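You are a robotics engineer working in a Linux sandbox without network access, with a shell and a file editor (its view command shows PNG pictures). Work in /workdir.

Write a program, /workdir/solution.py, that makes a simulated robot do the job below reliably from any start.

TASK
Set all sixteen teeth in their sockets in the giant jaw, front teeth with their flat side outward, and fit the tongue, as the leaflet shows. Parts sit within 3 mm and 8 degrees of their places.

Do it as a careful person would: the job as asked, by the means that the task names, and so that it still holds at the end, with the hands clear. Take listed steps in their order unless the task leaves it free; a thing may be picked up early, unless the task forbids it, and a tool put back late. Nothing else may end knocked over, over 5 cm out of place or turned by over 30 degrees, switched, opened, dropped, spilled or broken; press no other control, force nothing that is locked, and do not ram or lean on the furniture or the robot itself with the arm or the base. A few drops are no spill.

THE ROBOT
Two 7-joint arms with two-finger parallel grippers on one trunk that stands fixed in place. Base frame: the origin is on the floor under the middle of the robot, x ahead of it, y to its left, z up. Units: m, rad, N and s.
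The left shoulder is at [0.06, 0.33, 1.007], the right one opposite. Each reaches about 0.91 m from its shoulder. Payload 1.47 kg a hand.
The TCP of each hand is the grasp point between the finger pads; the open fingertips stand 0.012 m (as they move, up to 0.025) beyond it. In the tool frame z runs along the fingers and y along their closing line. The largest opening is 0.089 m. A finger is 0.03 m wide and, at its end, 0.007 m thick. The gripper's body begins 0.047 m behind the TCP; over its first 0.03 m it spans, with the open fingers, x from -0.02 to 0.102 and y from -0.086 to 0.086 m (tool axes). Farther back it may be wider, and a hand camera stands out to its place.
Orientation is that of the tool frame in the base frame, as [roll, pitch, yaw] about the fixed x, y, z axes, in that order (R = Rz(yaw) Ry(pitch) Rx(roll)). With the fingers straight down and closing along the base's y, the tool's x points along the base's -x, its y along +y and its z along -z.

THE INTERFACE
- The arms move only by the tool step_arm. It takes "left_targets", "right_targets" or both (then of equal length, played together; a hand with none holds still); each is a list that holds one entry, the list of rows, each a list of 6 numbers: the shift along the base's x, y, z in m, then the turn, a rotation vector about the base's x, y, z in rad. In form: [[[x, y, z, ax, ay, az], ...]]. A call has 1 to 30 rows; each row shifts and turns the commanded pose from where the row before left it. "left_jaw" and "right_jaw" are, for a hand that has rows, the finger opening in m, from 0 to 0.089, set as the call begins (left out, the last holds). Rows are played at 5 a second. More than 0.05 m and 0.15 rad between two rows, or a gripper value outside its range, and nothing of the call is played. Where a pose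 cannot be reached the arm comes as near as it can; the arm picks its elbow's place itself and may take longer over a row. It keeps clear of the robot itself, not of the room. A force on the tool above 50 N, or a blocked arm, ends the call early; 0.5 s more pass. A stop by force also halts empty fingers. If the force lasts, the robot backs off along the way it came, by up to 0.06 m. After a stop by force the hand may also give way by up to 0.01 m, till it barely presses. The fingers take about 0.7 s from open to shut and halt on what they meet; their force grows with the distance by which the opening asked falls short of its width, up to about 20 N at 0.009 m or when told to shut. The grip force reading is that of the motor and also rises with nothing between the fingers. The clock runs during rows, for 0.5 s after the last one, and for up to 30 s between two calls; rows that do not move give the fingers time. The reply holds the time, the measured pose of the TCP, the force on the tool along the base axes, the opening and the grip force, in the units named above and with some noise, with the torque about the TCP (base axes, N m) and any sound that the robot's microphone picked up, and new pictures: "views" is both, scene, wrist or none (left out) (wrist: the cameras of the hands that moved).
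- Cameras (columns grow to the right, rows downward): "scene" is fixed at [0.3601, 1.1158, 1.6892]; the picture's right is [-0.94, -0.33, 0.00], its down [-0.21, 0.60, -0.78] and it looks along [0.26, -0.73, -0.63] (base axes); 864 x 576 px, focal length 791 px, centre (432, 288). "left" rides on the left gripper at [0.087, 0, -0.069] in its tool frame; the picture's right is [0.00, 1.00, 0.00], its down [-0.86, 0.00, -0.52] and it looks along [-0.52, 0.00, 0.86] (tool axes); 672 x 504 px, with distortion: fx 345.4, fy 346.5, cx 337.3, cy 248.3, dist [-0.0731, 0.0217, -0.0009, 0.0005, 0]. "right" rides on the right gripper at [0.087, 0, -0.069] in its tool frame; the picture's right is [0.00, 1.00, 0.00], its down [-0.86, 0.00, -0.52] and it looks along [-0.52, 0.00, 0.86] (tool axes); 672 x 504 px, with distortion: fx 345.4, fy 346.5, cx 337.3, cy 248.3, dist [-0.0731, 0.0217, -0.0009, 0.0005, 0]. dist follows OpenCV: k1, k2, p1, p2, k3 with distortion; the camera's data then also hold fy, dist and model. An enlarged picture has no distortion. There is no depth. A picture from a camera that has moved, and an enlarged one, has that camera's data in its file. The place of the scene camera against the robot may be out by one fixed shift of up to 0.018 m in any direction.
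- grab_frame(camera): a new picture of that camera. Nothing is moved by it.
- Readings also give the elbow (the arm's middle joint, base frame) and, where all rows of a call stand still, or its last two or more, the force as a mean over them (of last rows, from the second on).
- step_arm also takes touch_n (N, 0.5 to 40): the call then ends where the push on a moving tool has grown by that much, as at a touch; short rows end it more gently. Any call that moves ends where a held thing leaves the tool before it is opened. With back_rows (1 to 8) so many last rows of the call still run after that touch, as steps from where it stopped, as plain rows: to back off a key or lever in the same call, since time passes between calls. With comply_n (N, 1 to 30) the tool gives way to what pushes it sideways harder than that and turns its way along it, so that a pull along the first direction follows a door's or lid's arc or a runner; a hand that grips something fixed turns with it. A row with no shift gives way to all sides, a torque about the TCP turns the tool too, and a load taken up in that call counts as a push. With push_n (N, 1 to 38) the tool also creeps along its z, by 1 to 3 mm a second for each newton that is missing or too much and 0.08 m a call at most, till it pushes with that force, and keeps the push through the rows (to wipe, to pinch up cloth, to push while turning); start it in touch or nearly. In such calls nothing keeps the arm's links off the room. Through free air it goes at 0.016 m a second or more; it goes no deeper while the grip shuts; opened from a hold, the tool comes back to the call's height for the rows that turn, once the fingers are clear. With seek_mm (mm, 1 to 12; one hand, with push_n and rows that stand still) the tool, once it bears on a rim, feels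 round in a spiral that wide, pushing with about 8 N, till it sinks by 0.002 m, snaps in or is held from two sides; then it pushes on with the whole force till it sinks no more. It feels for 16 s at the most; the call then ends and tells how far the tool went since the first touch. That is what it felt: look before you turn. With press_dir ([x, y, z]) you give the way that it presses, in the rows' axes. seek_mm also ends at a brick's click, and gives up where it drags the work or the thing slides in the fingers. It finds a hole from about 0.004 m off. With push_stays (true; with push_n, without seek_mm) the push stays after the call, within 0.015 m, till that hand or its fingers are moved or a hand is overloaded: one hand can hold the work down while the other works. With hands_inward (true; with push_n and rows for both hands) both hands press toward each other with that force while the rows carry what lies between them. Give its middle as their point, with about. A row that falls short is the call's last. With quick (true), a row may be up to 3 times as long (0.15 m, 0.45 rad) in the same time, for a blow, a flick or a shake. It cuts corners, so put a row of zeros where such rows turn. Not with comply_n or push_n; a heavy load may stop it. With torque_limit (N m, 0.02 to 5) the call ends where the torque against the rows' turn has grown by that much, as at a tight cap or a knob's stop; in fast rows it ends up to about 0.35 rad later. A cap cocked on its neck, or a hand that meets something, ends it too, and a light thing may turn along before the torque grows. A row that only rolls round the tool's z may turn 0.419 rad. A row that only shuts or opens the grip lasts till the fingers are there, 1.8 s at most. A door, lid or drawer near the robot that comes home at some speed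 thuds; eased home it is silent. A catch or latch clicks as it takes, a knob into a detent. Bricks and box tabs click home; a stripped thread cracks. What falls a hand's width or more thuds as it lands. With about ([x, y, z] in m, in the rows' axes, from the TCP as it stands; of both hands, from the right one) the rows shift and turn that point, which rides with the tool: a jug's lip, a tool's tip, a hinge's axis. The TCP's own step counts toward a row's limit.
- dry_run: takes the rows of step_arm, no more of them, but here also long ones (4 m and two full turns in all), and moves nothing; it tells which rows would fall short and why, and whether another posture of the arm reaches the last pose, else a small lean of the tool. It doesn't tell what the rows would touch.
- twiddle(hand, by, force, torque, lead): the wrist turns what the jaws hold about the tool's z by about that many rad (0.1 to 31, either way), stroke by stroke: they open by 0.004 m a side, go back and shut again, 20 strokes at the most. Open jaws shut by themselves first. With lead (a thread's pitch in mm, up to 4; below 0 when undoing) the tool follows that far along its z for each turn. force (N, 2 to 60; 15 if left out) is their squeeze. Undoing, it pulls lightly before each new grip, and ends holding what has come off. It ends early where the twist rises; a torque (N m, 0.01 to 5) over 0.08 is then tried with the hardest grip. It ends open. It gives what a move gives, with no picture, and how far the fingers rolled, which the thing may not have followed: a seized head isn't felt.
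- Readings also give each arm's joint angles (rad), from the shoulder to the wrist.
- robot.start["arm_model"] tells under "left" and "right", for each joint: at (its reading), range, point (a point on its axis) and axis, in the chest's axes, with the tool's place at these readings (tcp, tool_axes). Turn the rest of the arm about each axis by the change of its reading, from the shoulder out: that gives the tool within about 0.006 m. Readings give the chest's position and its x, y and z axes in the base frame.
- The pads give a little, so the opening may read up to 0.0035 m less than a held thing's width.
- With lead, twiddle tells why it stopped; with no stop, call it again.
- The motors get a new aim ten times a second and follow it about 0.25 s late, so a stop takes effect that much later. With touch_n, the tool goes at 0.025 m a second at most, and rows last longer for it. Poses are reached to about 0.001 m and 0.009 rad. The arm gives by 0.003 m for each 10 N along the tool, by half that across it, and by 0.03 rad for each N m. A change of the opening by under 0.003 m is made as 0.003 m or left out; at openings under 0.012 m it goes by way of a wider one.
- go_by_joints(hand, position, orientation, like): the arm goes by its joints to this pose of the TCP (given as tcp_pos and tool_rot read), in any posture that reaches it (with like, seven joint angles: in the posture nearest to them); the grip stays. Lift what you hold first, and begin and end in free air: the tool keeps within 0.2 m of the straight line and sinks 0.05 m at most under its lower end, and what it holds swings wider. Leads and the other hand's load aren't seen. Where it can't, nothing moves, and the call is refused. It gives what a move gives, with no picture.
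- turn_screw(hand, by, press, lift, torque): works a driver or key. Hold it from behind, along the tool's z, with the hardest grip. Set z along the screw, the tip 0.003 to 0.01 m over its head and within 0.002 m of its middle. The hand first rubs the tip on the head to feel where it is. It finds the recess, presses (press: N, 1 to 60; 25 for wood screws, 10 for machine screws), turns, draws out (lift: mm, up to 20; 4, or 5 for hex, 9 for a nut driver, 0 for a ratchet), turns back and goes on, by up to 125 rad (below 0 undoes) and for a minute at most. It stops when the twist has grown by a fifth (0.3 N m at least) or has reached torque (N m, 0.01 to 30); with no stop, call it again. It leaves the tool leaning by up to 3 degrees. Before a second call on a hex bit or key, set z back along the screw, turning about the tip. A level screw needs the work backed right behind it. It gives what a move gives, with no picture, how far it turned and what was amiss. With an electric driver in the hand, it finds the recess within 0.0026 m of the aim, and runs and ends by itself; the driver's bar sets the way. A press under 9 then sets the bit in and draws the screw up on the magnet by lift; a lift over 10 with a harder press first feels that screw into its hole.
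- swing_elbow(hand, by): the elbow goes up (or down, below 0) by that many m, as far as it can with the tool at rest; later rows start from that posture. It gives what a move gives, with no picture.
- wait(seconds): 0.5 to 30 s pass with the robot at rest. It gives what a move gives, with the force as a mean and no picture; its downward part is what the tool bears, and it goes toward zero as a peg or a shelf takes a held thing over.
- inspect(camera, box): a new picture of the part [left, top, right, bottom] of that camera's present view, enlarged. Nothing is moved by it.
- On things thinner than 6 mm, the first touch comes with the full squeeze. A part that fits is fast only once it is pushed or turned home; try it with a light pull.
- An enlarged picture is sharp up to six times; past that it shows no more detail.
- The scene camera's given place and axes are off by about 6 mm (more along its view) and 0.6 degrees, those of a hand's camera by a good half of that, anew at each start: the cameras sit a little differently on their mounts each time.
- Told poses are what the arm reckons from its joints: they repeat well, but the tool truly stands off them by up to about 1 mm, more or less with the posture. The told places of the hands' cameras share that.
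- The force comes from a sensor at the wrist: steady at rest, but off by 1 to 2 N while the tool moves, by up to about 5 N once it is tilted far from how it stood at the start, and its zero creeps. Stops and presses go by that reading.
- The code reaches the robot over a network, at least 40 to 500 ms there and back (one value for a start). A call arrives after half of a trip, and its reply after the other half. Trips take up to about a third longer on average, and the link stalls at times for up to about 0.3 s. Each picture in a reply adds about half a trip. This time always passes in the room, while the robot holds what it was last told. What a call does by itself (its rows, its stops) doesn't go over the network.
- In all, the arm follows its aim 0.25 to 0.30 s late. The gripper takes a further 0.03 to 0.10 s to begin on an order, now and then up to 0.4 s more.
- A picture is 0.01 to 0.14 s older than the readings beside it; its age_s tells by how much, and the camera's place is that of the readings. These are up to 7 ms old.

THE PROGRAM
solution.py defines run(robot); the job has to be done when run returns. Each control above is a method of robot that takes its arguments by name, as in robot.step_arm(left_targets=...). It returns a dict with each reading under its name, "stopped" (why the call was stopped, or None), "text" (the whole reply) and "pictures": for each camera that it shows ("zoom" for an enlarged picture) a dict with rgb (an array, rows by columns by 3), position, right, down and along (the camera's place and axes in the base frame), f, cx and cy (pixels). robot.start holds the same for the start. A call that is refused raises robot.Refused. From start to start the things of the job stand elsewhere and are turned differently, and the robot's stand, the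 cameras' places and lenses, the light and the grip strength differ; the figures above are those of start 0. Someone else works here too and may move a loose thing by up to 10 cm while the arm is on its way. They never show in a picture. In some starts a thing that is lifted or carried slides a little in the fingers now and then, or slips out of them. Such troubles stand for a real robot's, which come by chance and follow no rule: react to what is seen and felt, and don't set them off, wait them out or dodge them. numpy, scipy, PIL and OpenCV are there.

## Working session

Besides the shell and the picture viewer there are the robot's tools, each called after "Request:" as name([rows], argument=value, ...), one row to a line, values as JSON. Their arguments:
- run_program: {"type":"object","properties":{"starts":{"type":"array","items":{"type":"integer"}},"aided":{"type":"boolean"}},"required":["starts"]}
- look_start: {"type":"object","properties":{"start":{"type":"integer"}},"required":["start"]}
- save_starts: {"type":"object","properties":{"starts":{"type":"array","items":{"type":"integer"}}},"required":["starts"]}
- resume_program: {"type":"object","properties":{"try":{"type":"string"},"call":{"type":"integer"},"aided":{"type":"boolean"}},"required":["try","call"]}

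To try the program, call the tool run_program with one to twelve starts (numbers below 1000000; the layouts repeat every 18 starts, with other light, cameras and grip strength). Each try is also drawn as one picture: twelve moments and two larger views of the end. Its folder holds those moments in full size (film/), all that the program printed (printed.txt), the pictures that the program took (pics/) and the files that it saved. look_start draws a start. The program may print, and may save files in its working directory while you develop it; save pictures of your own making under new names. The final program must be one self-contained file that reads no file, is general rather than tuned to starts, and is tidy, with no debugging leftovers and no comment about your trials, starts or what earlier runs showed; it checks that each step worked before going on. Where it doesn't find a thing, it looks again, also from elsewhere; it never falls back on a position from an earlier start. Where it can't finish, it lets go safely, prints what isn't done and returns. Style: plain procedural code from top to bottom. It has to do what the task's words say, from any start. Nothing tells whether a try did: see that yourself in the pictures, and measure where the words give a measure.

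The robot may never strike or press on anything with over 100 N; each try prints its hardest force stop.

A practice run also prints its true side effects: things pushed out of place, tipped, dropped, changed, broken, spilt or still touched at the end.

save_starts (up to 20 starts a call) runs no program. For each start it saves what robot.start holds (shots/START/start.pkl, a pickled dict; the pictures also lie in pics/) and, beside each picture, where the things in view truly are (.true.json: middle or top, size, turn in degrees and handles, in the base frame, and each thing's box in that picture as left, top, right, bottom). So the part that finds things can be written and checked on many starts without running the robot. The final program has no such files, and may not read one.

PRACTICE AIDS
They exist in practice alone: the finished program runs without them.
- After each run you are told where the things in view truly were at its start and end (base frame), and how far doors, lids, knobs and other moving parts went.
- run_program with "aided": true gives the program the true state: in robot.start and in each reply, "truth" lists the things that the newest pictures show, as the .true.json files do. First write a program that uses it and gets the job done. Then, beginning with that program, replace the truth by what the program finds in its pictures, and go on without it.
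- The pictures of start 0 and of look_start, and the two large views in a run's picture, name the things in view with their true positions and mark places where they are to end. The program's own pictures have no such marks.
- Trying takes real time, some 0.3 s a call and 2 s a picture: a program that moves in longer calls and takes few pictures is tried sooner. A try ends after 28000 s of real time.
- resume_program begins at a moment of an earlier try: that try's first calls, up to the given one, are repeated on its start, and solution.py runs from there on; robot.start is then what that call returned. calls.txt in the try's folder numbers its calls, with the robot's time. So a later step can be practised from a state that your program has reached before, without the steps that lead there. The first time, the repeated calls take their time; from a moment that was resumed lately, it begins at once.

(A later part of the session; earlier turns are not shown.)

Request:
run_program(starts=[0,1,3,4,5,7,9,10,13,14,15,17], aided=true)

```text
start 0: the program ran to its end; ended at 68 s after 49 calls; force stops 0; side effects: none; picture: runs/010_start0/film.png
truly, at the start (base frame, m): giant jaw middle [0.725, 0.124, 0.762], turned -93.0 degrees; incisor tooth middle [0.644, 0.413, 0.772], turned -90.0 degrees; incisor tooth middle [0.704, 0.358, 0.772], turned -90.0 degrees; incisor tooth middle [0.691, -0.164, 0.772], turned -85.0 degrees; incisor tooth middle [0.654, -0.187, 0.767], turned 103.0 degrees; canine tooth middle [0.704, 0.468, 0.774], turned -90.0 degrees; canine tooth middle [0.697, -0.219, 0.774], turned -85.0 degrees; premolar tooth middle [0.644, 0.357, 0.77], turned -90.0 degrees; premolar tooth middle [0.704, 0.303, 0.77], turned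 -90.0 degrees; premolar tooth middle [0.681, -0.055, 0.77], turned -85.0 degrees; premolar tooth middle [0.746, -0.104, 0.77], turned -85.0 degrees; molar tooth middle [0.644, 0.467, 0.769], turned -90.0 degrees; molar tooth middle [0.885, 0.499, 0.764], turned -21.0 degrees; molar tooth middle [0.704, 0.413, 0.769], turned -90.0 degrees; molar tooth middle [0.686, -0.11, 0.769], turned -85.0 degrees; molar tooth middle [0.751, -0.159, 0.769], turned -85.0 degrees
truly, at the end (base frame, m): giant jaw middle [0.725, 0.124, 0.762], turned -93.0 degrees; incisor tooth middle [0.644, 0.413, 0.772], turned -90.0 degrees; incisor tooth middle [0.704, 0.358, 0.772], turned -90.0 degrees; incisor tooth middle [0.691, -0.164, 0.772], turned -85.0 degrees; incisor tooth middle [0.654, -0.187, 0.767], turned 103.0 degrees; canine tooth middle [0.704, 0.468, 0.774], turned -90.0 degrees; canine tooth middle [0.697, -0.219, 0.774], turned -85.0 degrees; premolar tooth middle [0.644, 0.357, 0.77], turned -90.0 degrees; premolar tooth middle [0.704, 0.303, 0.77], turned -90.0 degrees; premolar tooth middle [0.681, -0.055, 0.77], turned -85.0 degrees; premolar tooth middle [0.746, -0.104, 0.77], turned -85.0 degrees; molar tooth middle [0.644, 0.467, 0.769], turned -90.0 degrees; molar tooth middle [0.885, 0.499, 0.764], turned -21.0 degrees; molar tooth middle [0.704, 0.413, 0.769], turned -90.0 degrees; molar tooth middle [0.686, -0.11, 0.769], turned -85.0 degrees; molar tooth middle [0.751, -0.159, 0.769], turned -85.0 degrees

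start 1: the program ran to its end; ended at 87 s after 50 calls; force stops 0; side effects: none; picture: runs/010_start1/film.png
truly, at the start (base frame, m): giant jaw middle [0.74, 0.23, 0.762], turned -90.0 degrees; incisor tooth middle [0.644, 0.513, 0.772], turned -90.0 degrees; incisor tooth middle [0.753, 0.587, 0.772], turned 78.0 degrees; incisor tooth middle [0.62, -0.058, 0.767], turned 139.0 degrees; incisor tooth middle [0.62, 0.093, 0.767], turned 103.0 degrees; canine tooth middle [0.704, 0.568, 0.774], turned -90.0 degrees; canine tooth middle [0.664, -0.11, 0.774], turned -90.0 degrees; premolar tooth middle [0.644, 0.457, 0.77], turned -90.0 degrees; premolar tooth middle [0.704, 0.403, 0.77], turned -90.0 degrees; premolar tooth middle [0.665, 0.055, 0.77], turned -90.0 degrees; premolar tooth middle [0.726, 0.094, 0.751], turned -101.0 degrees; molar tooth middle [0.644, 0.568, 0.769], turned -90.0 degrees; molar tooth middle [0.644, 0.403, 0.769], turned -90.0 degrees; molar tooth middle [0.704, 0.513, 0.769], turned -90.0 degrees; molar tooth middle [0.665, 0.0, 0.769], turned -90.0 degrees; molar tooth middle [0.724, -0.055, 0.769], turned -90.0 degrees
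truly, at the end (base frame, m): giant jaw middle [0.74, 0.23, 0.762], turned -90.0 degrees; incisor tooth middle [0.644, 0.513, 0.772], turned -90.0 degrees; incisor tooth middle [0.753, 0.587, 0.772], turned 78.0 degrees; incisor tooth middle [0.62, -0.058, 0.767], turned 139.0 degrees; incisor tooth middle [0.62, 0.093, 0.767], turned 103.0 degrees; canine tooth middle [0.704, 0.568, 0.774], turned -90.0 degrees; canine tooth middle [0.664, -0.11, 0.774], turned -90.0 degrees; premolar tooth middle [0.644, 0.457, 0.77], turned -90.0 degrees; premolar tooth middle [0.704, 0.403, 0.77], turned -90.0 degrees; premolar tooth middle [0.665, 0.055, 0.77], turned -90.0 degrees; premolar tooth middle [0.726, 0.094, 0.751], turned -101.0 degrees; molar tooth middle [0.644, 0.568, 0.769], turned -90.0 degrees; molar tooth middle [0.644, 0.403, 0.769], turned -90.0 degrees; molar tooth middle [0.704, 0.513, 0.769], turned -90.0 degrees; molar tooth middle [0.665, 0.0, 0.769], turned -90.0 degrees; molar tooth middle [0.724, -0.055, 0.769], turned -90.0 degrees

start 3: the program ran to its end; ended at 70 s after 50 calls; force stops 0; side effects: none; picture: runs/010_start3/film.png
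truly, at the start (base frame, m): giant jaw middle [0.74, 0.18, 0.762], turned -90.0 degrees; incisor tooth middle [0.644, 0.463, 0.772], turned -90.0 degrees; incisor tooth middle [0.704, 0.408, 0.772], turned -90.0 degrees; incisor tooth middle [0.667, -0.195, 0.767], turned 153.0 degrees; incisor tooth middle [0.758, -0.189, 0.767], turned 16.0 degrees; canine tooth middle [0.704, 0.518, 0.774], turned -90.0 degrees; canine tooth middle [0.66, -0.157, 0.774], turned -90.0 degrees; premolar tooth middle [0.644, 0.407, 0.77], turned -90.0 degrees; premolar tooth middle [0.704, 0.352, 0.77], turned -90.0 degrees; premolar tooth middle [0.66, 0.007, 0.77], turned -90.0 degrees; premolar tooth middle [0.72, -0.048, 0.77], turned -90.0 degrees; molar tooth middle [0.644, 0.518, 0.769], turned -90.0 degrees; molar tooth middle [0.644, 0.353, 0.769], turned -90.0 degrees; molar tooth middle [0.704, 0.463, 0.769], turned -90.0 degrees; molar tooth middle [0.66, -0.047, 0.769], turned -90.0 degrees; molar tooth middle [0.72, -0.102, 0.769], turned -90.0 degrees
truly, at the end (base frame, m): giant jaw middle [0.74, 0.18, 0.762], turned -90.0 degrees; incisor tooth middle [0.644, 0.463, 0.772], turned -90.0 degrees; incisor tooth middle [0.704, 0.408, 0.772], turned -90.0 degrees; incisor tooth middle [0.667, -0.195, 0.767], turned 153.0 degrees; incisor tooth middle [0.758, -0.189, 0.767], turned 16.0 degrees; canine tooth middle [0.704, 0.518, 0.774], turned -90.0 degrees; canine tooth middle [0.66, -0.157, 0.774], turned -90.0 degrees; premolar tooth middle [0.644, 0.407, 0.77], turned -90.0 degrees; premolar tooth middle [0.704, 0.352, 0.77], turned -90.0 degrees; premolar tooth middle [0.66, 0.007, 0.77], turned -90.0 degrees; premolar tooth middle [0.72, -0.048, 0.77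], turned -90.0 degrees; molar tooth middle [0.644, 0.518, 0.769], turned -90.0 degrees; molar tooth middle [0.644, 0.353, 0.769], turned -90.0 degrees; molar tooth middle [0.704, 0.463, 0.769], turned -90.0 degrees; molar tooth middle [0.66, -0.047, 0.769], turned -90.0 degrees; molar tooth middle [0.72, -0.102, 0.769], turned -90.0 degrees

start 4: the program ran to its end; ended at 69 s after 50 calls; force stops 0; side effects: none; picture: runs/010_start4/film.png
truly, at the start (base frame, m): giant jaw middle [0.74, 0.18, 0.762], turned -90.0 degrees; incisor tooth middle [0.598, 0.524, 0.746], turned 68.0 degrees; incisor tooth middle [0.708, 0.405, 0.772], turned -90.0 degrees; incisor tooth middle [0.621, -0.19, 0.767], turned -129.0 degrees; incisor tooth middle [0.759, -0.065, 0.767], turned -75.0 degrees; canine tooth middle [0.776, 0.526, 0.774], turned 71.0 degrees; canine tooth middle [0.66, -0.157, 0.774], turned -90.0 degrees; premolar tooth middle [0.648, 0.405, 0.77], turned -90.0 degrees; premolar tooth middle [0.708, 0.35, 0.77], turned -90.0 degrees; premolar tooth middle [0.62, -0.012, 0.765], turned 179.0 degrees; premolar tooth middle [0.72, -0.048, 0.77], turned -90.0 degrees; molar tooth middle [0.648, 0.515, 0.769], turned -90.0 degrees; molar tooth middle [0.648, 0.35, 0.769], turned -90.0 degrees; molar tooth middle [0.708, 0.46, 0.769], turned -90.0 degrees; molar tooth middle [0.66, -0.047, 0.769], turned -90.0 degrees; molar tooth middle [0.72, -0.102, 0.769], turned -90.0 degrees
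truly, at the end (base frame, m): giant jaw middle [0.74, 0.18, 0.762], turned -90.0 degrees; incisor tooth middle [0.598, 0.524, 0.746], turned 68.0 degrees; incisor tooth middle [0.708, 0.405, 0.772], turned -90.0 degrees; incisor tooth middle [0.621, -0.19, 0.767], turned -129.0 degrees; incisor tooth middle [0.759, -0.065, 0.767], turned -75.0 degrees; canine tooth middle [0.776, 0.526, 0.774], turned 71.0 degrees; canine tooth middle [0.66, -0.157, 0.774], turned -90.0 degrees; premolar tooth middle [0.648, 0.405, 0.77], turned -90.0 degrees; premolar tooth middle [0.708, 0.35, 0.77], turned -90.0 degrees; premolar tooth middle [0.62, -0.012, 0.765], turned 179.0 degrees; premolar tooth middle [0.72, -0.048, 0.77], turned -90.0 degrees; molar tooth middle [0.648, 0.515, 0.769], turned -90.0 degrees; molar tooth middle [0.648, 0.35, 0.769], turned -90.0 degrees; molar tooth middle [0.708, 0.46, 0.769], turned -90.0 degrees; molar tooth middle [0.66, -0.047, 0.769], turned -90.0 degrees; molar tooth middle [0.72, -0.102, 0.769], turned -90.0 degrees

start 5: the program ran to its end; ended at 67 s after 50 calls; force stops 0; side effects: none; picture: runs/010_start5/film.png
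truly, at the start (base frame, m): giant jaw middle [0.717, 0.12, 0.762], turned -87.0 degrees; incisor tooth middle [0.644, 0.413, 0.772], turned -90.0 degrees; incisor tooth middle [0.75, 0.486, 0.772], turned -105.0 degrees; incisor tooth middle [0.621, -0.211, 0.767], turned 101.0 degrees; incisor tooth middle [0.64, -0.184, 0.767], turned -150.0 degrees; canine tooth middle [0.704, 0.468, 0.774], turned -90.0 degrees; canine tooth middle [0.68, -0.216, 0.774], turned -88.0 degrees; premolar tooth middle [0.644, 0.357, 0.77], turned -90.0 degrees; premolar tooth middle [0.704, 0.303, 0.77], turned -90.0 degrees; premolar tooth middle [0.673, -0.051, 0.77], turned -88.0 degrees; premolar tooth middle [0.735, -0.103, 0.77], turned -88.0 degrees; molar tooth middle [0.644, 0.468, 0.769], turned -90.0 degrees; molar tooth middle [0.644, 0.303, 0.769], turned -90.0 degrees; molar tooth middle [0.704, 0.413, 0.769], turned -90.0 degrees; molar tooth middle [0.675, -0.106, 0.769], turned -88.0 degrees; molar tooth middle [0.738, -0.158, 0.769], turned -88.0 degrees
truly, at the end (base frame, m): giant jaw middle [0.717, 0.12, 0.762], turned -87.0 degrees; incisor tooth middle [0.644, 0.413, 0.772], turned -90.0 degrees; incisor tooth middle [0.75, 0.486, 0.772], turned -105.0 degrees; incisor tooth middle [0.621, -0.211, 0.767], turned 101.0 degrees; incisor tooth middle [0.64, -0.184, 0.767], turned -150.0 degrees; canine tooth middle [0.704, 0.468, 0.774], turned -90.0 degrees; canine tooth middle [0.68, -0.216, 0.774], turned -88.0 degrees; premolar tooth middle [0.644, 0.357, 0.77], turned -90.0 degrees; premolar tooth middle [0.704, 0.303, 0.77], turned -90.0 degrees; premolar tooth middle [0.673, -0.051, 0.77], turned -88.0 degrees; premolar tooth middle [0.735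, -0.103, 0.77], turned -88.0 degrees; molar tooth middle [0.644, 0.468, 0.769], turned -90.0 degrees; molar tooth middle [0.644, 0.303, 0.769], turned -90.0 degrees; molar tooth middle [0.704, 0.413, 0.769], turned -90.0 degrees; molar tooth middle [0.675, -0.106, 0.769], turned -88.0 degrees; molar tooth middle [0.738, -0.158, 0.769], turned -88.0 degrees

start 7: the program ran to its end; ended at 71 s after 50 calls; force stops 0; side effects: none; picture: runs/010_start7/film.png
truly, at the start (base frame, m): giant jaw middle [0.734, 0.073, 0.762], turned -89.0 degrees; incisor tooth middle [0.644, 0.363, 0.772], turned -90.0 degrees; incisor tooth middle [0.586, 0.384, 0.748], turned -119.0 degrees; incisor tooth middle [0.642, -0.207, 0.772], turned -97.0 degrees; incisor tooth middle [0.715, -0.105, 0.772], turned -97.0 degrees; canine tooth middle [0.704, 0.417, 0.774], turned -90.0 degrees; canine tooth middle [0.635, -0.262, 0.774], turned -97.0 degrees; premolar tooth middle [0.644, 0.307, 0.77], turned -90.0 degrees; premolar tooth middle [0.704, 0.252, 0.77], turned -90.0 degrees; premolar tooth middle [0.655, -0.098, 0.77], turned -97.0 degrees; premolar tooth middle [0.708, -0.16, 0.77], turned -97.0 degrees; molar tooth middle [0.644, 0.417, 0.769], turned -90.0 degrees; molar tooth middle [0.644, 0.252, 0.769], turned -90.0 degrees; molar tooth middle [0.814, 0.423, 0.764], turned -87.0 degrees; molar tooth middle [0.649, -0.152, 0.769], turned -97.0 degrees; molar tooth middle [0.702, -0.214, 0.769], turned -97.0 degrees
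truly, at the end (base frame, m): giant jaw middle [0.734, 0.073, 0.762], turned -89.0 degrees; incisor tooth middle [0.644, 0.363, 0.772], turned -90.0 degrees; incisor tooth middle [0.586, 0.384, 0.748], turned -119.0 degrees; incisor tooth middle [0.642, -0.207, 0.772], turned -97.0 degrees; incisor tooth middle [0.715, -0.105, 0.772], turned -97.0 degrees; canine tooth middle [0.704, 0.417, 0.774], turned -90.0 degrees; canine tooth middle [0.635, -0.262, 0.774], turned -97.0 degrees; premolar tooth middle [0.644, 0.307, 0.77], turned -90.0 degrees; premolar tooth middle [0.704, 0.252, 0.77], turned -90.0 degrees; premolar tooth middle [0.655, -0.098, 0.77], turned -97.0 degrees; premolar tooth middle [0.708, -0.16, 0.77], turned -97.0 degrees; molar tooth middle [0.644, 0.417, 0.769], turned -90.0 degrees; molar tooth middle [0.644, 0.252, 0.769], turned -90.0 degrees; molar tooth middle [0.814, 0.423, 0.764], turned -87.0 degrees; molar tooth middle [0.649, -0.152, 0.769], turned -97.0 degrees; molar tooth middle [0.702, -0.214, 0.769], turned -97.0 degrees

start 9: the program ran to its end; ended at 70 s after 50 calls; force stops 0; side effects: none; picture: runs/010_start9/film.png
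truly, at the start (base frame, m): giant jaw middle [0.706, 0.019, 0.762], turned -87.0 degrees; incisor tooth middle [0.783, 0.376, 0.772], turned -28.0 degrees; incisor tooth middle [0.741, 0.383, 0.772], turned 136.0 degrees; incisor tooth middle [0.69, -0.263, 0.772], turned -86.0 degrees; incisor tooth middle [0.742, -0.15, 0.772], turned -86.0 degrees; canine tooth middle [0.704, 0.367, 0.774], turned -90.0 degrees; canine tooth middle [0.693, -0.318, 0.774], turned -86.0 degrees; premolar tooth middle [0.644, 0.257, 0.77], turned -90.0 degrees; premolar tooth middle [0.704, 0.202, 0.77], turned -90.0 degrees; premolar tooth middle [0.682, -0.154, 0.77], turned -86.0 degrees; premolar tooth middle [0.746, -0.205, 0.77], turned -86.0 degrees; molar tooth middle [0.644, 0.367, 0.769], turned -90.0 degrees; molar tooth middle [0.644, 0.202, 0.769], turned -90.0 degrees; molar tooth middle [0.704, 0.312, 0.769], turned -90.0 degrees; molar tooth middle [0.686, -0.209, 0.769], turned -86.0 degrees; molar tooth middle [0.75, -0.259, 0.769], turned -86.0 degrees
truly, at the end (base frame, m): giant jaw middle [0.706, 0.019, 0.762], turned -87.0 degrees; incisor tooth middle [0.783, 0.376, 0.772], turned -28.0 degrees; incisor tooth middle [0.741, 0.383, 0.772], turned 136.0 degrees; incisor tooth middle [0.69, -0.263, 0.772], turned -86.0 degrees; incisor tooth middle [0.742, -0.15, 0.772], turned -86.0 degrees; canine tooth middle [0.704, 0.367, 0.774], turned -90.0 degrees; canine tooth middle [0.693, -0.318, 0.774], turned -86.0 degrees; premolar tooth middle [0.644, 0.257, 0.77], turned -90.0 degrees; premolar tooth middle [0.704, 0.202, 0.77], turned -90.0 degrees; premolar tooth middle [0.682, -0.154, 0.77], turned -86.0 degrees; premolar tooth middle [0.746,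 -0.205, 0.77], turned -86.0 degrees; molar tooth middle [0.644, 0.367, 0.769], turned -90.0 degrees; molar tooth middle [0.644, 0.202, 0.769], turned -90.0 degrees; molar tooth middle [0.704, 0.312, 0.769], turned -90.0 degrees; molar tooth middle [0.686, -0.209, 0.769], turned -86.0 degrees; molar tooth middle [0.75, -0.259, 0.769], turned -86.0 degrees

start 10: the program ran to its end; ended at 74 s after 50 calls; force stops 0; side effects: none; picture: runs/010_start10/film.png
truly, at the start (base frame, m): giant jaw middle [0.727, 0.125, 0.762], turned -89.0 degrees; incisor tooth middle [0.644, 0.413, 0.772], turned -90.0 degrees; incisor tooth middle [0.704, 0.358, 0.772], turned -90.0 degrees; incisor tooth middle [0.591, -0.157, 0.748], turned -103.0 degrees; incisor tooth middle [0.72, -0.042, 0.772], turned -90.0 degrees; canine tooth middle [0.704, 0.468, 0.774], turned -90.0 degrees; canine tooth middle [0.66, -0.207, 0.774], turned -90.0 degrees; premolar tooth middle [0.604, 0.403, 0.765], turned -8.0 degrees; premolar tooth middle [0.704, 0.303, 0.77], turned -90.0 degrees; premolar tooth middle [0.66, -0.042, 0.77], turned -90.0 degrees; premolar tooth middle [0.72, -0.097, 0.77], turned -90.0 degrees; molar tooth middle [0.859, 0.448, 0.752], turned -51.0 degrees; molar tooth middle [0.644, 0.303, 0.769], turned -90.0 degrees; molar tooth middle [0.747, 0.479, 0.769], turned 88.0 degrees; molar tooth middle [0.66, -0.097, 0.769], turned -90.0 degrees; molar tooth middle [0.72, -0.152, 0.769], turned -90.0 degrees
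truly, at the end (base frame, m): giant jaw middle [0.727, 0.125, 0.762], turned -89.0 degrees; incisor tooth middle [0.644, 0.413, 0.772], turned -90.0 degrees; incisor tooth middle [0.704, 0.358, 0.772], turned -90.0 degrees; incisor tooth middle [0.591, -0.157, 0.748], turned -103.0 degrees; incisor tooth middle [0.72, -0.042, 0.772], turned -90.0 degrees; canine tooth middle [0.704, 0.468, 0.774], turned -90.0 degrees; canine tooth middle [0.66, -0.207, 0.774], turned -90.0 degrees; premolar tooth middle [0.604, 0.403, 0.765], turned -8.0 degrees; premolar tooth middle [0.704, 0.303, 0.77], turned -90.0 degrees; premolar tooth middle [0.66, -0.042, 0.77], turned -90.0 degrees; premolar tooth middle [0.72, -0.097, 0.77], turned -90.0 degrees; molar tooth middle [0.859, 0.448, 0.752], turned -51.0 degrees; molar tooth middle [0.747, 0.479, 0.769], turned 88.0 degrees; molar tooth middle [0.66, -0.097, 0.769], turned -90.0 degrees; molar tooth middle [0.72, -0.152, 0.769], turned -90.0 degrees; molar tooth middle [0.72, -0.207, 0.769], turned -90.0 degrees

start 13: the program ran to its end; ended at 66 s after 50 calls; force stops 0; side effects: none; picture: runs/010_start13/film.png
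truly, at the start (base frame, m): giant jaw middle [0.74, 0.13, 0.762], turned -90.0 degrees; incisor tooth middle [0.644, 0.413, 0.772], turned -90.0 degrees; incisor tooth middle [0.759, 0.474, 0.772], turned -99.0 degrees; incisor tooth middle [0.758, -0.046, 0.767], turned 177.0 degrees; incisor tooth middle [0.623, -0.016, 0.767], turned 171.0 degrees; canine tooth middle [0.704, 0.468, 0.774], turned -90.0 degrees; canine tooth middle [0.66, -0.207, 0.774], turned -90.0 degrees; premolar tooth middle [0.644, 0.357, 0.77], turned -90.0 degrees; premolar tooth middle [0.704, 0.303, 0.77], turned -90.0 degrees; premolar tooth middle [0.597, -0.075, 0.748], turned -3.0 degrees; premolar tooth middle [0.72, -0.098, 0.77], turned -90.0 degrees; molar tooth middle [0.644, 0.468, 0.769], turned -90.0 degrees; molar tooth middle [0.644, 0.303, 0.769], turned -90.0 degrees; molar tooth middle [0.704, 0.413, 0.769], turned -90.0 degrees; molar tooth middle [0.66, -0.098, 0.769], turned -90.0 degrees; molar tooth middle [0.72, -0.153, 0.769], turned -90.0 degrees
truly, at the end (base frame, m): giant jaw middle [0.74, 0.13, 0.762], turned -90.0 degrees; incisor tooth middle [0.644, 0.413, 0.772], turned -90.0 degrees; incisor tooth middle [0.759, 0.474, 0.772], turned -99.0 degrees; incisor tooth middle [0.758, -0.046, 0.767], turned 177.0 degrees; incisor tooth middle [0.623, -0.016, 0.767], turned 171.0 degrees; canine tooth middle [0.704, 0.468, 0.774], turned -90.0 degrees; canine tooth middle [0.66, -0.207, 0.774], turned -90.0 degrees; premolar tooth middle [0.644, 0.357, 0.77], turned -90.0 degrees; premolar tooth middle [0.704, 0.303, 0.77], turned -90.0 degrees; premolar tooth middle [0.597, -0.075, 0.748], turned -3.0 degrees; premolar tooth middle [0.72, -0.098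, 0.77], turned -90.0 degrees; molar tooth middle [0.644, 0.468, 0.769], turned -90.0 degrees; molar tooth middle [0.644, 0.303, 0.769], turned -90.0 degrees; molar tooth middle [0.704, 0.413, 0.769], turned -90.0 degrees; molar tooth middle [0.66, -0.098, 0.769], turned -90.0 degrees; molar tooth middle [0.72, -0.153, 0.769], turned -90.0 degrees

start 14: the program ran to its end; ended at 81 s after 50 calls; force stops 0; side effects: none; picture: runs/010_start14/film.png
truly, at the start (base frame, m): giant jaw middle [0.703, 0.021, 0.762], turned -89.0 degrees; incisor tooth middle [0.757, 0.373, 0.772], turned -179.0 degrees; incisor tooth middle [0.69, 0.251, 0.772], turned -93.0 degrees; incisor tooth middle [0.757, -0.204, 0.767], turned 96.0 degrees; incisor tooth middle [0.72, -0.142, 0.772], turned -90.0 degrees; canine tooth middle [0.816, 0.359, 0.769], turned -175.0 degrees; canine tooth middle [0.66, -0.307, 0.774], turned -90.0 degrees; premolar tooth middle [0.63, 0.254, 0.77], turned -93.0 degrees; premolar tooth middle [0.687, 0.196, 0.77], turned -93.0 degrees; premolar tooth middle [0.66, -0.143, 0.77], turned -90.0 degrees; premolar tooth middle [0.72, -0.198, 0.77], turned -90.0 degrees; molar tooth middle [0.635, 0.364, 0.769], turned -93.0 degrees; molar tooth middle [0.627, 0.199, 0.769], turned -93.0 degrees; molar tooth middle [0.692, 0.306, 0.769], turned -93.0 degrees; molar tooth middle [0.66, -0.197, 0.769], turned -90.0 degrees; molar tooth middle [0.72, -0.252, 0.769], turned -90.0 degrees
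truly, at the end (base frame, m): giant jaw middle [0.703, 0.021, 0.762], turned -89.0 degrees; incisor tooth middle [0.757, 0.373, 0.772], turned -179.0 degrees; incisor tooth middle [0.69, 0.251, 0.772], turned -93.0 degrees; incisor tooth middle [0.757, -0.204, 0.767], turned 96.0 degrees; incisor tooth middle [0.72, -0.142, 0.772], turned -90.0 degrees; canine tooth middle [0.816, 0.359, 0.769], turned -175.0 degrees; canine tooth middle [0.66, -0.307, 0.774], turned -90.0 degrees; premolar tooth middle [0.63, 0.254, 0.77], turned -93.0 degrees; premolar tooth middle [0.687, 0.196, 0.77], turned -93.0 degrees; premolar tooth middle [0.66, -0.143, 0.77], turned -90.0 degrees; premolar tooth middle [0.72, -0.198, 0.77], turned -90.0 degrees; molar tooth middle [0.635, 0.364, 0.769], turned -93.0 degrees; molar tooth middle [0.627, 0.199, 0.769], turned -93.0 degrees; molar tooth middle [0.692, 0.306, 0.769], turned -93.0 degrees; molar tooth middle [0.66, -0.197, 0.769], turned -90.0 degrees; molar tooth middle [0.72, -0.252, 0.769], turned -90.0 degrees

start 15: the program ran to its end; ended at 66 s after 50 calls; force stops 0; side effects: none; picture: runs/010_start15/film.png
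truly, at the start (base frame, m): giant jaw middle [0.74, 0.03, 0.762], turned -90.0 degrees; incisor tooth middle [0.649, 0.307, 0.772], turned -88.0 degrees; incisor tooth middle [0.711, 0.254, 0.772], turned -88.0 degrees; incisor tooth middle [0.623, -0.11, 0.767], turned -148.0 degrees; incisor tooth middle [0.72, -0.142, 0.772], turned -90.0 degrees; canine tooth middle [0.78, 0.384, 0.774], turned -73.0 degrees; canine tooth middle [0.66, -0.307, 0.774], turned -90.0 degrees; premolar tooth middle [0.651, 0.252, 0.77], turned -88.0 degrees; premolar tooth middle [0.713, 0.199, 0.77], turned -88.0 degrees; premolar tooth middle [0.668, -0.107, 0.765], turned 82.0 degrees; premolar tooth middle [0.76, -0.201, 0.765], turned 88.0 degrees; molar tooth middle [0.648, 0.362, 0.769], turned -88.0 degrees; molar tooth middle [0.653, 0.197, 0.769], turned -88.0 degrees; molar tooth middle [0.709, 0.309, 0.769], turned -88.0 degrees; molar tooth middle [0.66, -0.197, 0.769], turned -90.0 degrees; molar tooth middle [0.72, -0.252, 0.769], turned -90.0 degrees
truly, at the end (base frame, m): giant jaw middle [0.74, 0.03, 0.762], turned -90.0 degrees; incisor tooth middle [0.649, 0.307, 0.772], turned -88.0 degrees; incisor tooth middle [0.711, 0.254, 0.772], turned -88.0 degrees; incisor tooth middle [0.623, -0.11, 0.767], turned -148.0 degrees; incisor tooth middle [0.72, -0.142, 0.772], turned -90.0 degrees; canine tooth middle [0.78, 0.384, 0.774], turned -73.0 degrees; canine tooth middle [0.66, -0.307, 0.774], turned -90.0 degrees; premolar tooth middle [0.651, 0.252, 0.77], turned -88.0 degrees; premolar tooth middle [0.713, 0.199, 0.77], turned -88.0 degrees; premolar tooth middle [0.668, -0.107, 0.765], turned 82.0 degrees; premolar tooth middle [0.76, -0.201, 0.765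], turned 88.0 degrees; molar tooth middle [0.648, 0.362, 0.769], turned -88.0 degrees; molar tooth middle [0.653, 0.197, 0.769], turned -88.0 degrees; molar tooth middle [0.709, 0.309, 0.769], turned -88.0 degrees; molar tooth middle [0.66, -0.197, 0.769], turned -90.0 degrees; molar tooth middle [0.72, -0.252, 0.769], turned -90.0 degrees

start 17: the program ran to its end; ended at 78 s after 50 calls; force stops 0; side effects: none; picture: runs/010_start17/film.png
truly, at the start (base frame, m): giant jaw middle [0.722, 0.028, 0.762], turned -91.0 degrees; incisor tooth middle [0.644, 0.313, 0.772], turned -90.0 degrees; incisor tooth middle [0.704, 0.258, 0.772], turned -90.0 degrees; incisor tooth middle [0.664, -0.259, 0.772], turned -87.0 degrees; incisor tooth middle [0.76, -0.208, 0.767], turned -159.0 degrees; canine tooth middle [0.704, 0.368, 0.774], turned -90.0 degrees; canine tooth middle [0.667, -0.314, 0.774], turned -87.0 degrees; premolar tooth middle [0.644, 0.257, 0.77], turned -90.0 degrees; premolar tooth middle [0.704, 0.203, 0.77], turned -90.0 degrees; premolar tooth middle [0.658, -0.15, 0.77], turned -87.0 degrees; premolar tooth middle [0.721, -0.201, 0.77], turned -87.0 degrees; molar tooth middle [0.644, 0.368, 0.769], turned -90.0 degrees; molar tooth middle [0.644, 0.203, 0.769], turned -90.0 degrees; molar tooth middle [0.823, 0.409, 0.754], turned 29.0 degrees; molar tooth middle [0.661, -0.205, 0.769], turned -87.0 degrees; molar tooth middle [0.724, -0.256, 0.769], turned -87.0 degrees
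truly, at the end (base frame, m): giant jaw middle [0.722, 0.028, 0.762], turned -91.0 degrees; incisor tooth middle [0.644, 0.313, 0.772], turned -90.0 degrees; incisor tooth middle [0.704, 0.258, 0.772], turned -90.0 degrees; incisor tooth middle [0.664, -0.259, 0.772], turned -87.0 degrees; incisor tooth middle [0.76, -0.208, 0.767], turned -159.0 degrees; canine tooth middle [0.704, 0.368, 0.774], turned -90.0 degrees; canine tooth middle [0.667, -0.314, 0.774], turned -87.0 degrees; premolar tooth middle [0.644, 0.257, 0.77], turned -90.0 degrees; premolar tooth middle [0.704, 0.203, 0.77], turned -90.0 degrees; premolar tooth middle [0.658, -0.15, 0.77], turned -87.0 degrees; premolar tooth middle [0.721, -0.201, 0.77], turned -87.0 degrees; molar tooth middle [0.644, 0.368, 0.769], turned -90.0 degrees; molar tooth middle [0.644, 0.203, 0.769], turned -90.0 degrees; molar tooth middle [0.823, 0.409, 0.754], turned 29.0 degrees; molar tooth middle [0.661, -0.205, 0.769], turned -87.0 degrees; molar tooth middle [0.724, -0.256, 0.769], turned -87.0 degrees
```

```bash
cd /workdir; ls; ls dev runs; wc -l dev/*.py; cat dev/base.py
```

```text
dev
pics
runs
shots
solution.py
start0
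v
dev:
__pycache__
ba1.py
ba2.pkl
ba2.py
ba3.py
ba4.py
base.py
cal12.pkl
cal16.pkl
cal9.pkl
crowns.pkl
geo.py
mont.py
shape1.py
sheet.py

runs:
002_start12
003_start12
004_start12
005_start12
006_start12
007_start12
007_start16
007_start9
008_start12
009_start12
010_start0
010_start1
010_start10
010_start13
010_start14
010_start15
010_start17
010_start3
010_start4
010_start5
010_start7
010_start9
   40 dev/ba1.py
   37 dev/ba2.py
   49 dev/ba3.py
   35 dev/ba4.py
  114 dev/base.py
   28 dev/geo.py
   12 dev/mont.py
   52 dev/shape1.py
   21 dev/sheet.py
  388 total
import numpy as np, pickle, time, os, cv2
from scipy.spatial.transform import Rotation as Rot
def rotv(v): return cv2.Rodrigues(np.asarray(v,float))[0]
def logv(R): return Rot.from_matrix(R).as_rotvec()
def Rz(a): return rotv([0,0,a])
def Ry(a): return rotv([0,a,0])
def Rx(a): return rotv([a,0,0])
D=np.pi/180
S={}
REC=[]
def note(r):
    for k,v in r.items():
        if k not in('pictures','text','stopped'): S[k]=v
    return r
def pose(h): return np.array(S[h+'_tcp_pos']), Rot.from_euler('xyz',S[h+'_tool_rot']).as_matrix()
def down(yaw,pitch=0):
    # tool x at azimuth yaw, fingers pitched towards tool x
    return Rz(yaw)@np.diag([1.,-1,-1])@Ry(pitch)
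def move(robot,h,p,R=None,jaw=None,step=0.04,ang=0.13,via=None,hold=0,**kw):
    p0,R0=pose(h)
    if R is None: R=R0
    d=np.array(p)-p0; w=logv(R@R0.T)
    n=max(1,int(np.ceil(max(np.linalg.norm(d)/step,np.linalg.norm(w)/ang))))
    rows=[list(np.r_[d,w]/n)]*n+[[0.]*6]*hold
    while rows:
        a={h+'_targets':[rows[:30]]}
        if jaw is not None: a[h+'_jaw']=jaw
        r=note(robot.step_arm(**a,**kw)); rows=rows[30:]
        if r['stopped']: print('STOP',r['stopped']); break
    p1,R1=pose(h)
    print(h,'t',S['time'],'err mm',np.round((p1-p)*1e3,1),'deg',np.round(logv(R1@R.T)/D,2),'q',np.round(S[h+'_joint angles'],2),'w',S[h+'_gripper_width'],'F',S[h+'_wrist_force'])
    return r
CAMP=np.array([0.087,0,-0.069]); CAMA=np.array([-0.5165,0,0.8563])
def shot(robot,cam,box=None,tag=''):
    if box is None: r=robot.grab_frame(camera=cam); P=r['pictures'][cam]
    else: r=robot.inspect(camera=cam,box=[int(round(b)) for b in box]); P=r['pictures']['zoom']
    REC.append(dict(cam=cam,tag=tag,pic=P,box=box,state=dict(S),reply={k:v for k,v in r.items() if k!='pictures'}))
    return P
def dump(name='rec.pkl'): pickle.dump(REC,open(name,'wb'))
def look(robot,h,target,yaw,pitch,dist,jaw=None):
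    R=down(yaw,pitch)
    a=R@np.array([-np.sin(21*D),0,np.cos(21*D)]) if False else R@CAMA
    p=np.array(target)-a*dist-R@CAMP
    return move(robot,h,p,R,jaw=jaw,hold=2)
def can(robot,h,p,R):
    p0,R0=pose(h)
    r=robot.dry_run(**{h+'_targets':[[list(np.r_[np.array(p)-p0,logv(R@R0.T)])]]})
    ok='fall short' not in r['text']
    if not ok: print('   no:',r['text'][:200])
    return ok
def viewpose(target,yaw,pitch,dist):
    R=down(yaw,pitch)
    return np.array(target)-R@CAMA*dist-R@CAMP,R
def zoom_at(robot,h,X,size,tag=''):
    p,R=pose(h); c=p+R@CAMP
    M=R@np.array([[0,1,0],[-0.8563,0,-0.5165],CAMA]).T
    q=(np.array(X)-c)@M
    u,v=345.4*q[0]/q[2]+337,345.4*q[1]/q[2]+248
    a=max(345.4*size/q[2]/2,42)
    box=[max(0,u-a*4/3),max(0,v-a),min(672,u+a*4/3),min(504,v+a)]
    return shot(robot,h,box,tag)
FLIP=np.diag([1.,-1,-1])
SH={'left':np.array([0.06,0.33,1.007]),'right':np.array([0.06,-0.33,1.007])}
def wrap(a): return (a+np.pi)%(2*np.pi)-np.pi
def split(h,p,R,near=0.):
    z=R[:,2]; ax=np.cross([0,0,-1.],z); s=np.linalg.norm(ax)
    t=ax/max(s,1e-9)*np.arctan2(s,-z[2])
    x=rotv(t).T@R[:,0]; az=np.arctan2(p[1]-SH[h][1],p[0]-SH[h][0])
    return t, az+near+wrap(np.arctan2(x[1],x[0])-az-near)
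def path(h,p,R,step=0.04,ang=0.13):
    p0,R0=pose(h)
    t0,y0=split(h,p0,R0,S[h+'_joint angles'][6]*(1 if h=='left' else -1)); t1,y1=split(h,p,R)
    d=np.array(p)-p0
    n=max(1,int(np.ceil(max(np.linalg.norm(d)/step,(np.linalg.norm(t1-t0)+abs(y1-y0))/ang))))
    Rs=[rotv(t0+(t1-t0)*k/n)@Rz(y0+(y1-y0)*k/n)@FLIP for k in range(n+1)]
    return [list(np.r_[d/n,logv(b@a.T)]) for a,b in zip(Rs,Rs[1:])]
def move(robot,h,p,R=None,jaw=None,step=0.04,ang=0.13,hold=0,**kw):
    if R is None: R=pose(h)[1]
    rows=path(h,p,R,step,ang)+[[0.]*6]*hold
    while rows:
        a={h+'_targets':[rows[:30]]}
        if jaw is not None: a[h+'_jaw']=jaw
        r=note(robot.step_arm(**a,**kw)); rows=rows[30:]
        if r['stopped']: print('STOP',r['stopped']); break
    p1,R1=pose(h)
    print(h[0],'t',S['time'],'err',np.round((p1-p)*1e3,1),np.round(logv(R1@R.T)/D,1),'q',np.round(S[h+'_joint angles'],1),'w',S[h+'_gripper_width'],S[h+'_grasp_force'],'F',S[h+'_wrist_force'])
    return r
def can(robot,h,p,R):
    r=robot.dry_run(**{h+'_targets':[path(h,p,R,0.1,0.3)]})
    ok='fall short' not in r['text']
    if not ok: print('   no:',r['text'][:200])
    return ok
def tip(w): return 0.012+np.sqrt(0.055**2-(w/2-0.009)**2)-0.04204
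def tool(p,R,turn,pitch,zg,dx,depth,w):
    Rt=R@down(turn,pitch); return p+R@[0,0,zg]-Rt@[dx,0,tip(w)-depth],Rt
def move2(robot,T,hold=2):
    rows={h:path(h,*T[h]) for h in T}; n=max(map(len,rows.values()))+hold
    rows={h:r+[[0.]*6]*(n-len(r)) for h,r in rows.items()}
    for k in range(0,n,30):
        r=note(robot.step_arm(**{h+'_targets':[rows[h][k:k+30]] for h in T}))
        if r['stopped']: print('STOP',r['stopped'])
    for h in T:
        e=np.linalg.norm(pose(h)[0]-T[h][0])
        if e>0.004: print('short',h,np.round(T[h][0],3),round(e,3))
def campose(h,c,pitch=31*D,turn=0):
    R=down(np.arctan2(c[1]-SH[h][1],c[0]-SH[h][0])+turn,pitch); return np.array(c)-R@CAMP,R
def stretch(h,p,R):
    z=R[...,2]; s=SH[h]-(p-0.247*z); sz=(s*z).sum(-1)
    return np.hypot(sz,np.sqrt(np.maximum((s*s).sum(-1)-sz**2,0))-0.076)
def aim(h,X,dist,turn,tilt):
    az=np.arctan2(X[1]-SH[h][1],X[0]-SH[h][0])
    for t in np.arange(tilt,70*D,3*D):
        R=Rz(az)@Ry(-t)@Rz(turn)@FLIP; p=np.array(X)-R@CAMA*dist-R@CAMP
        if stretch(h,p,R)<0.63: return p,R
```

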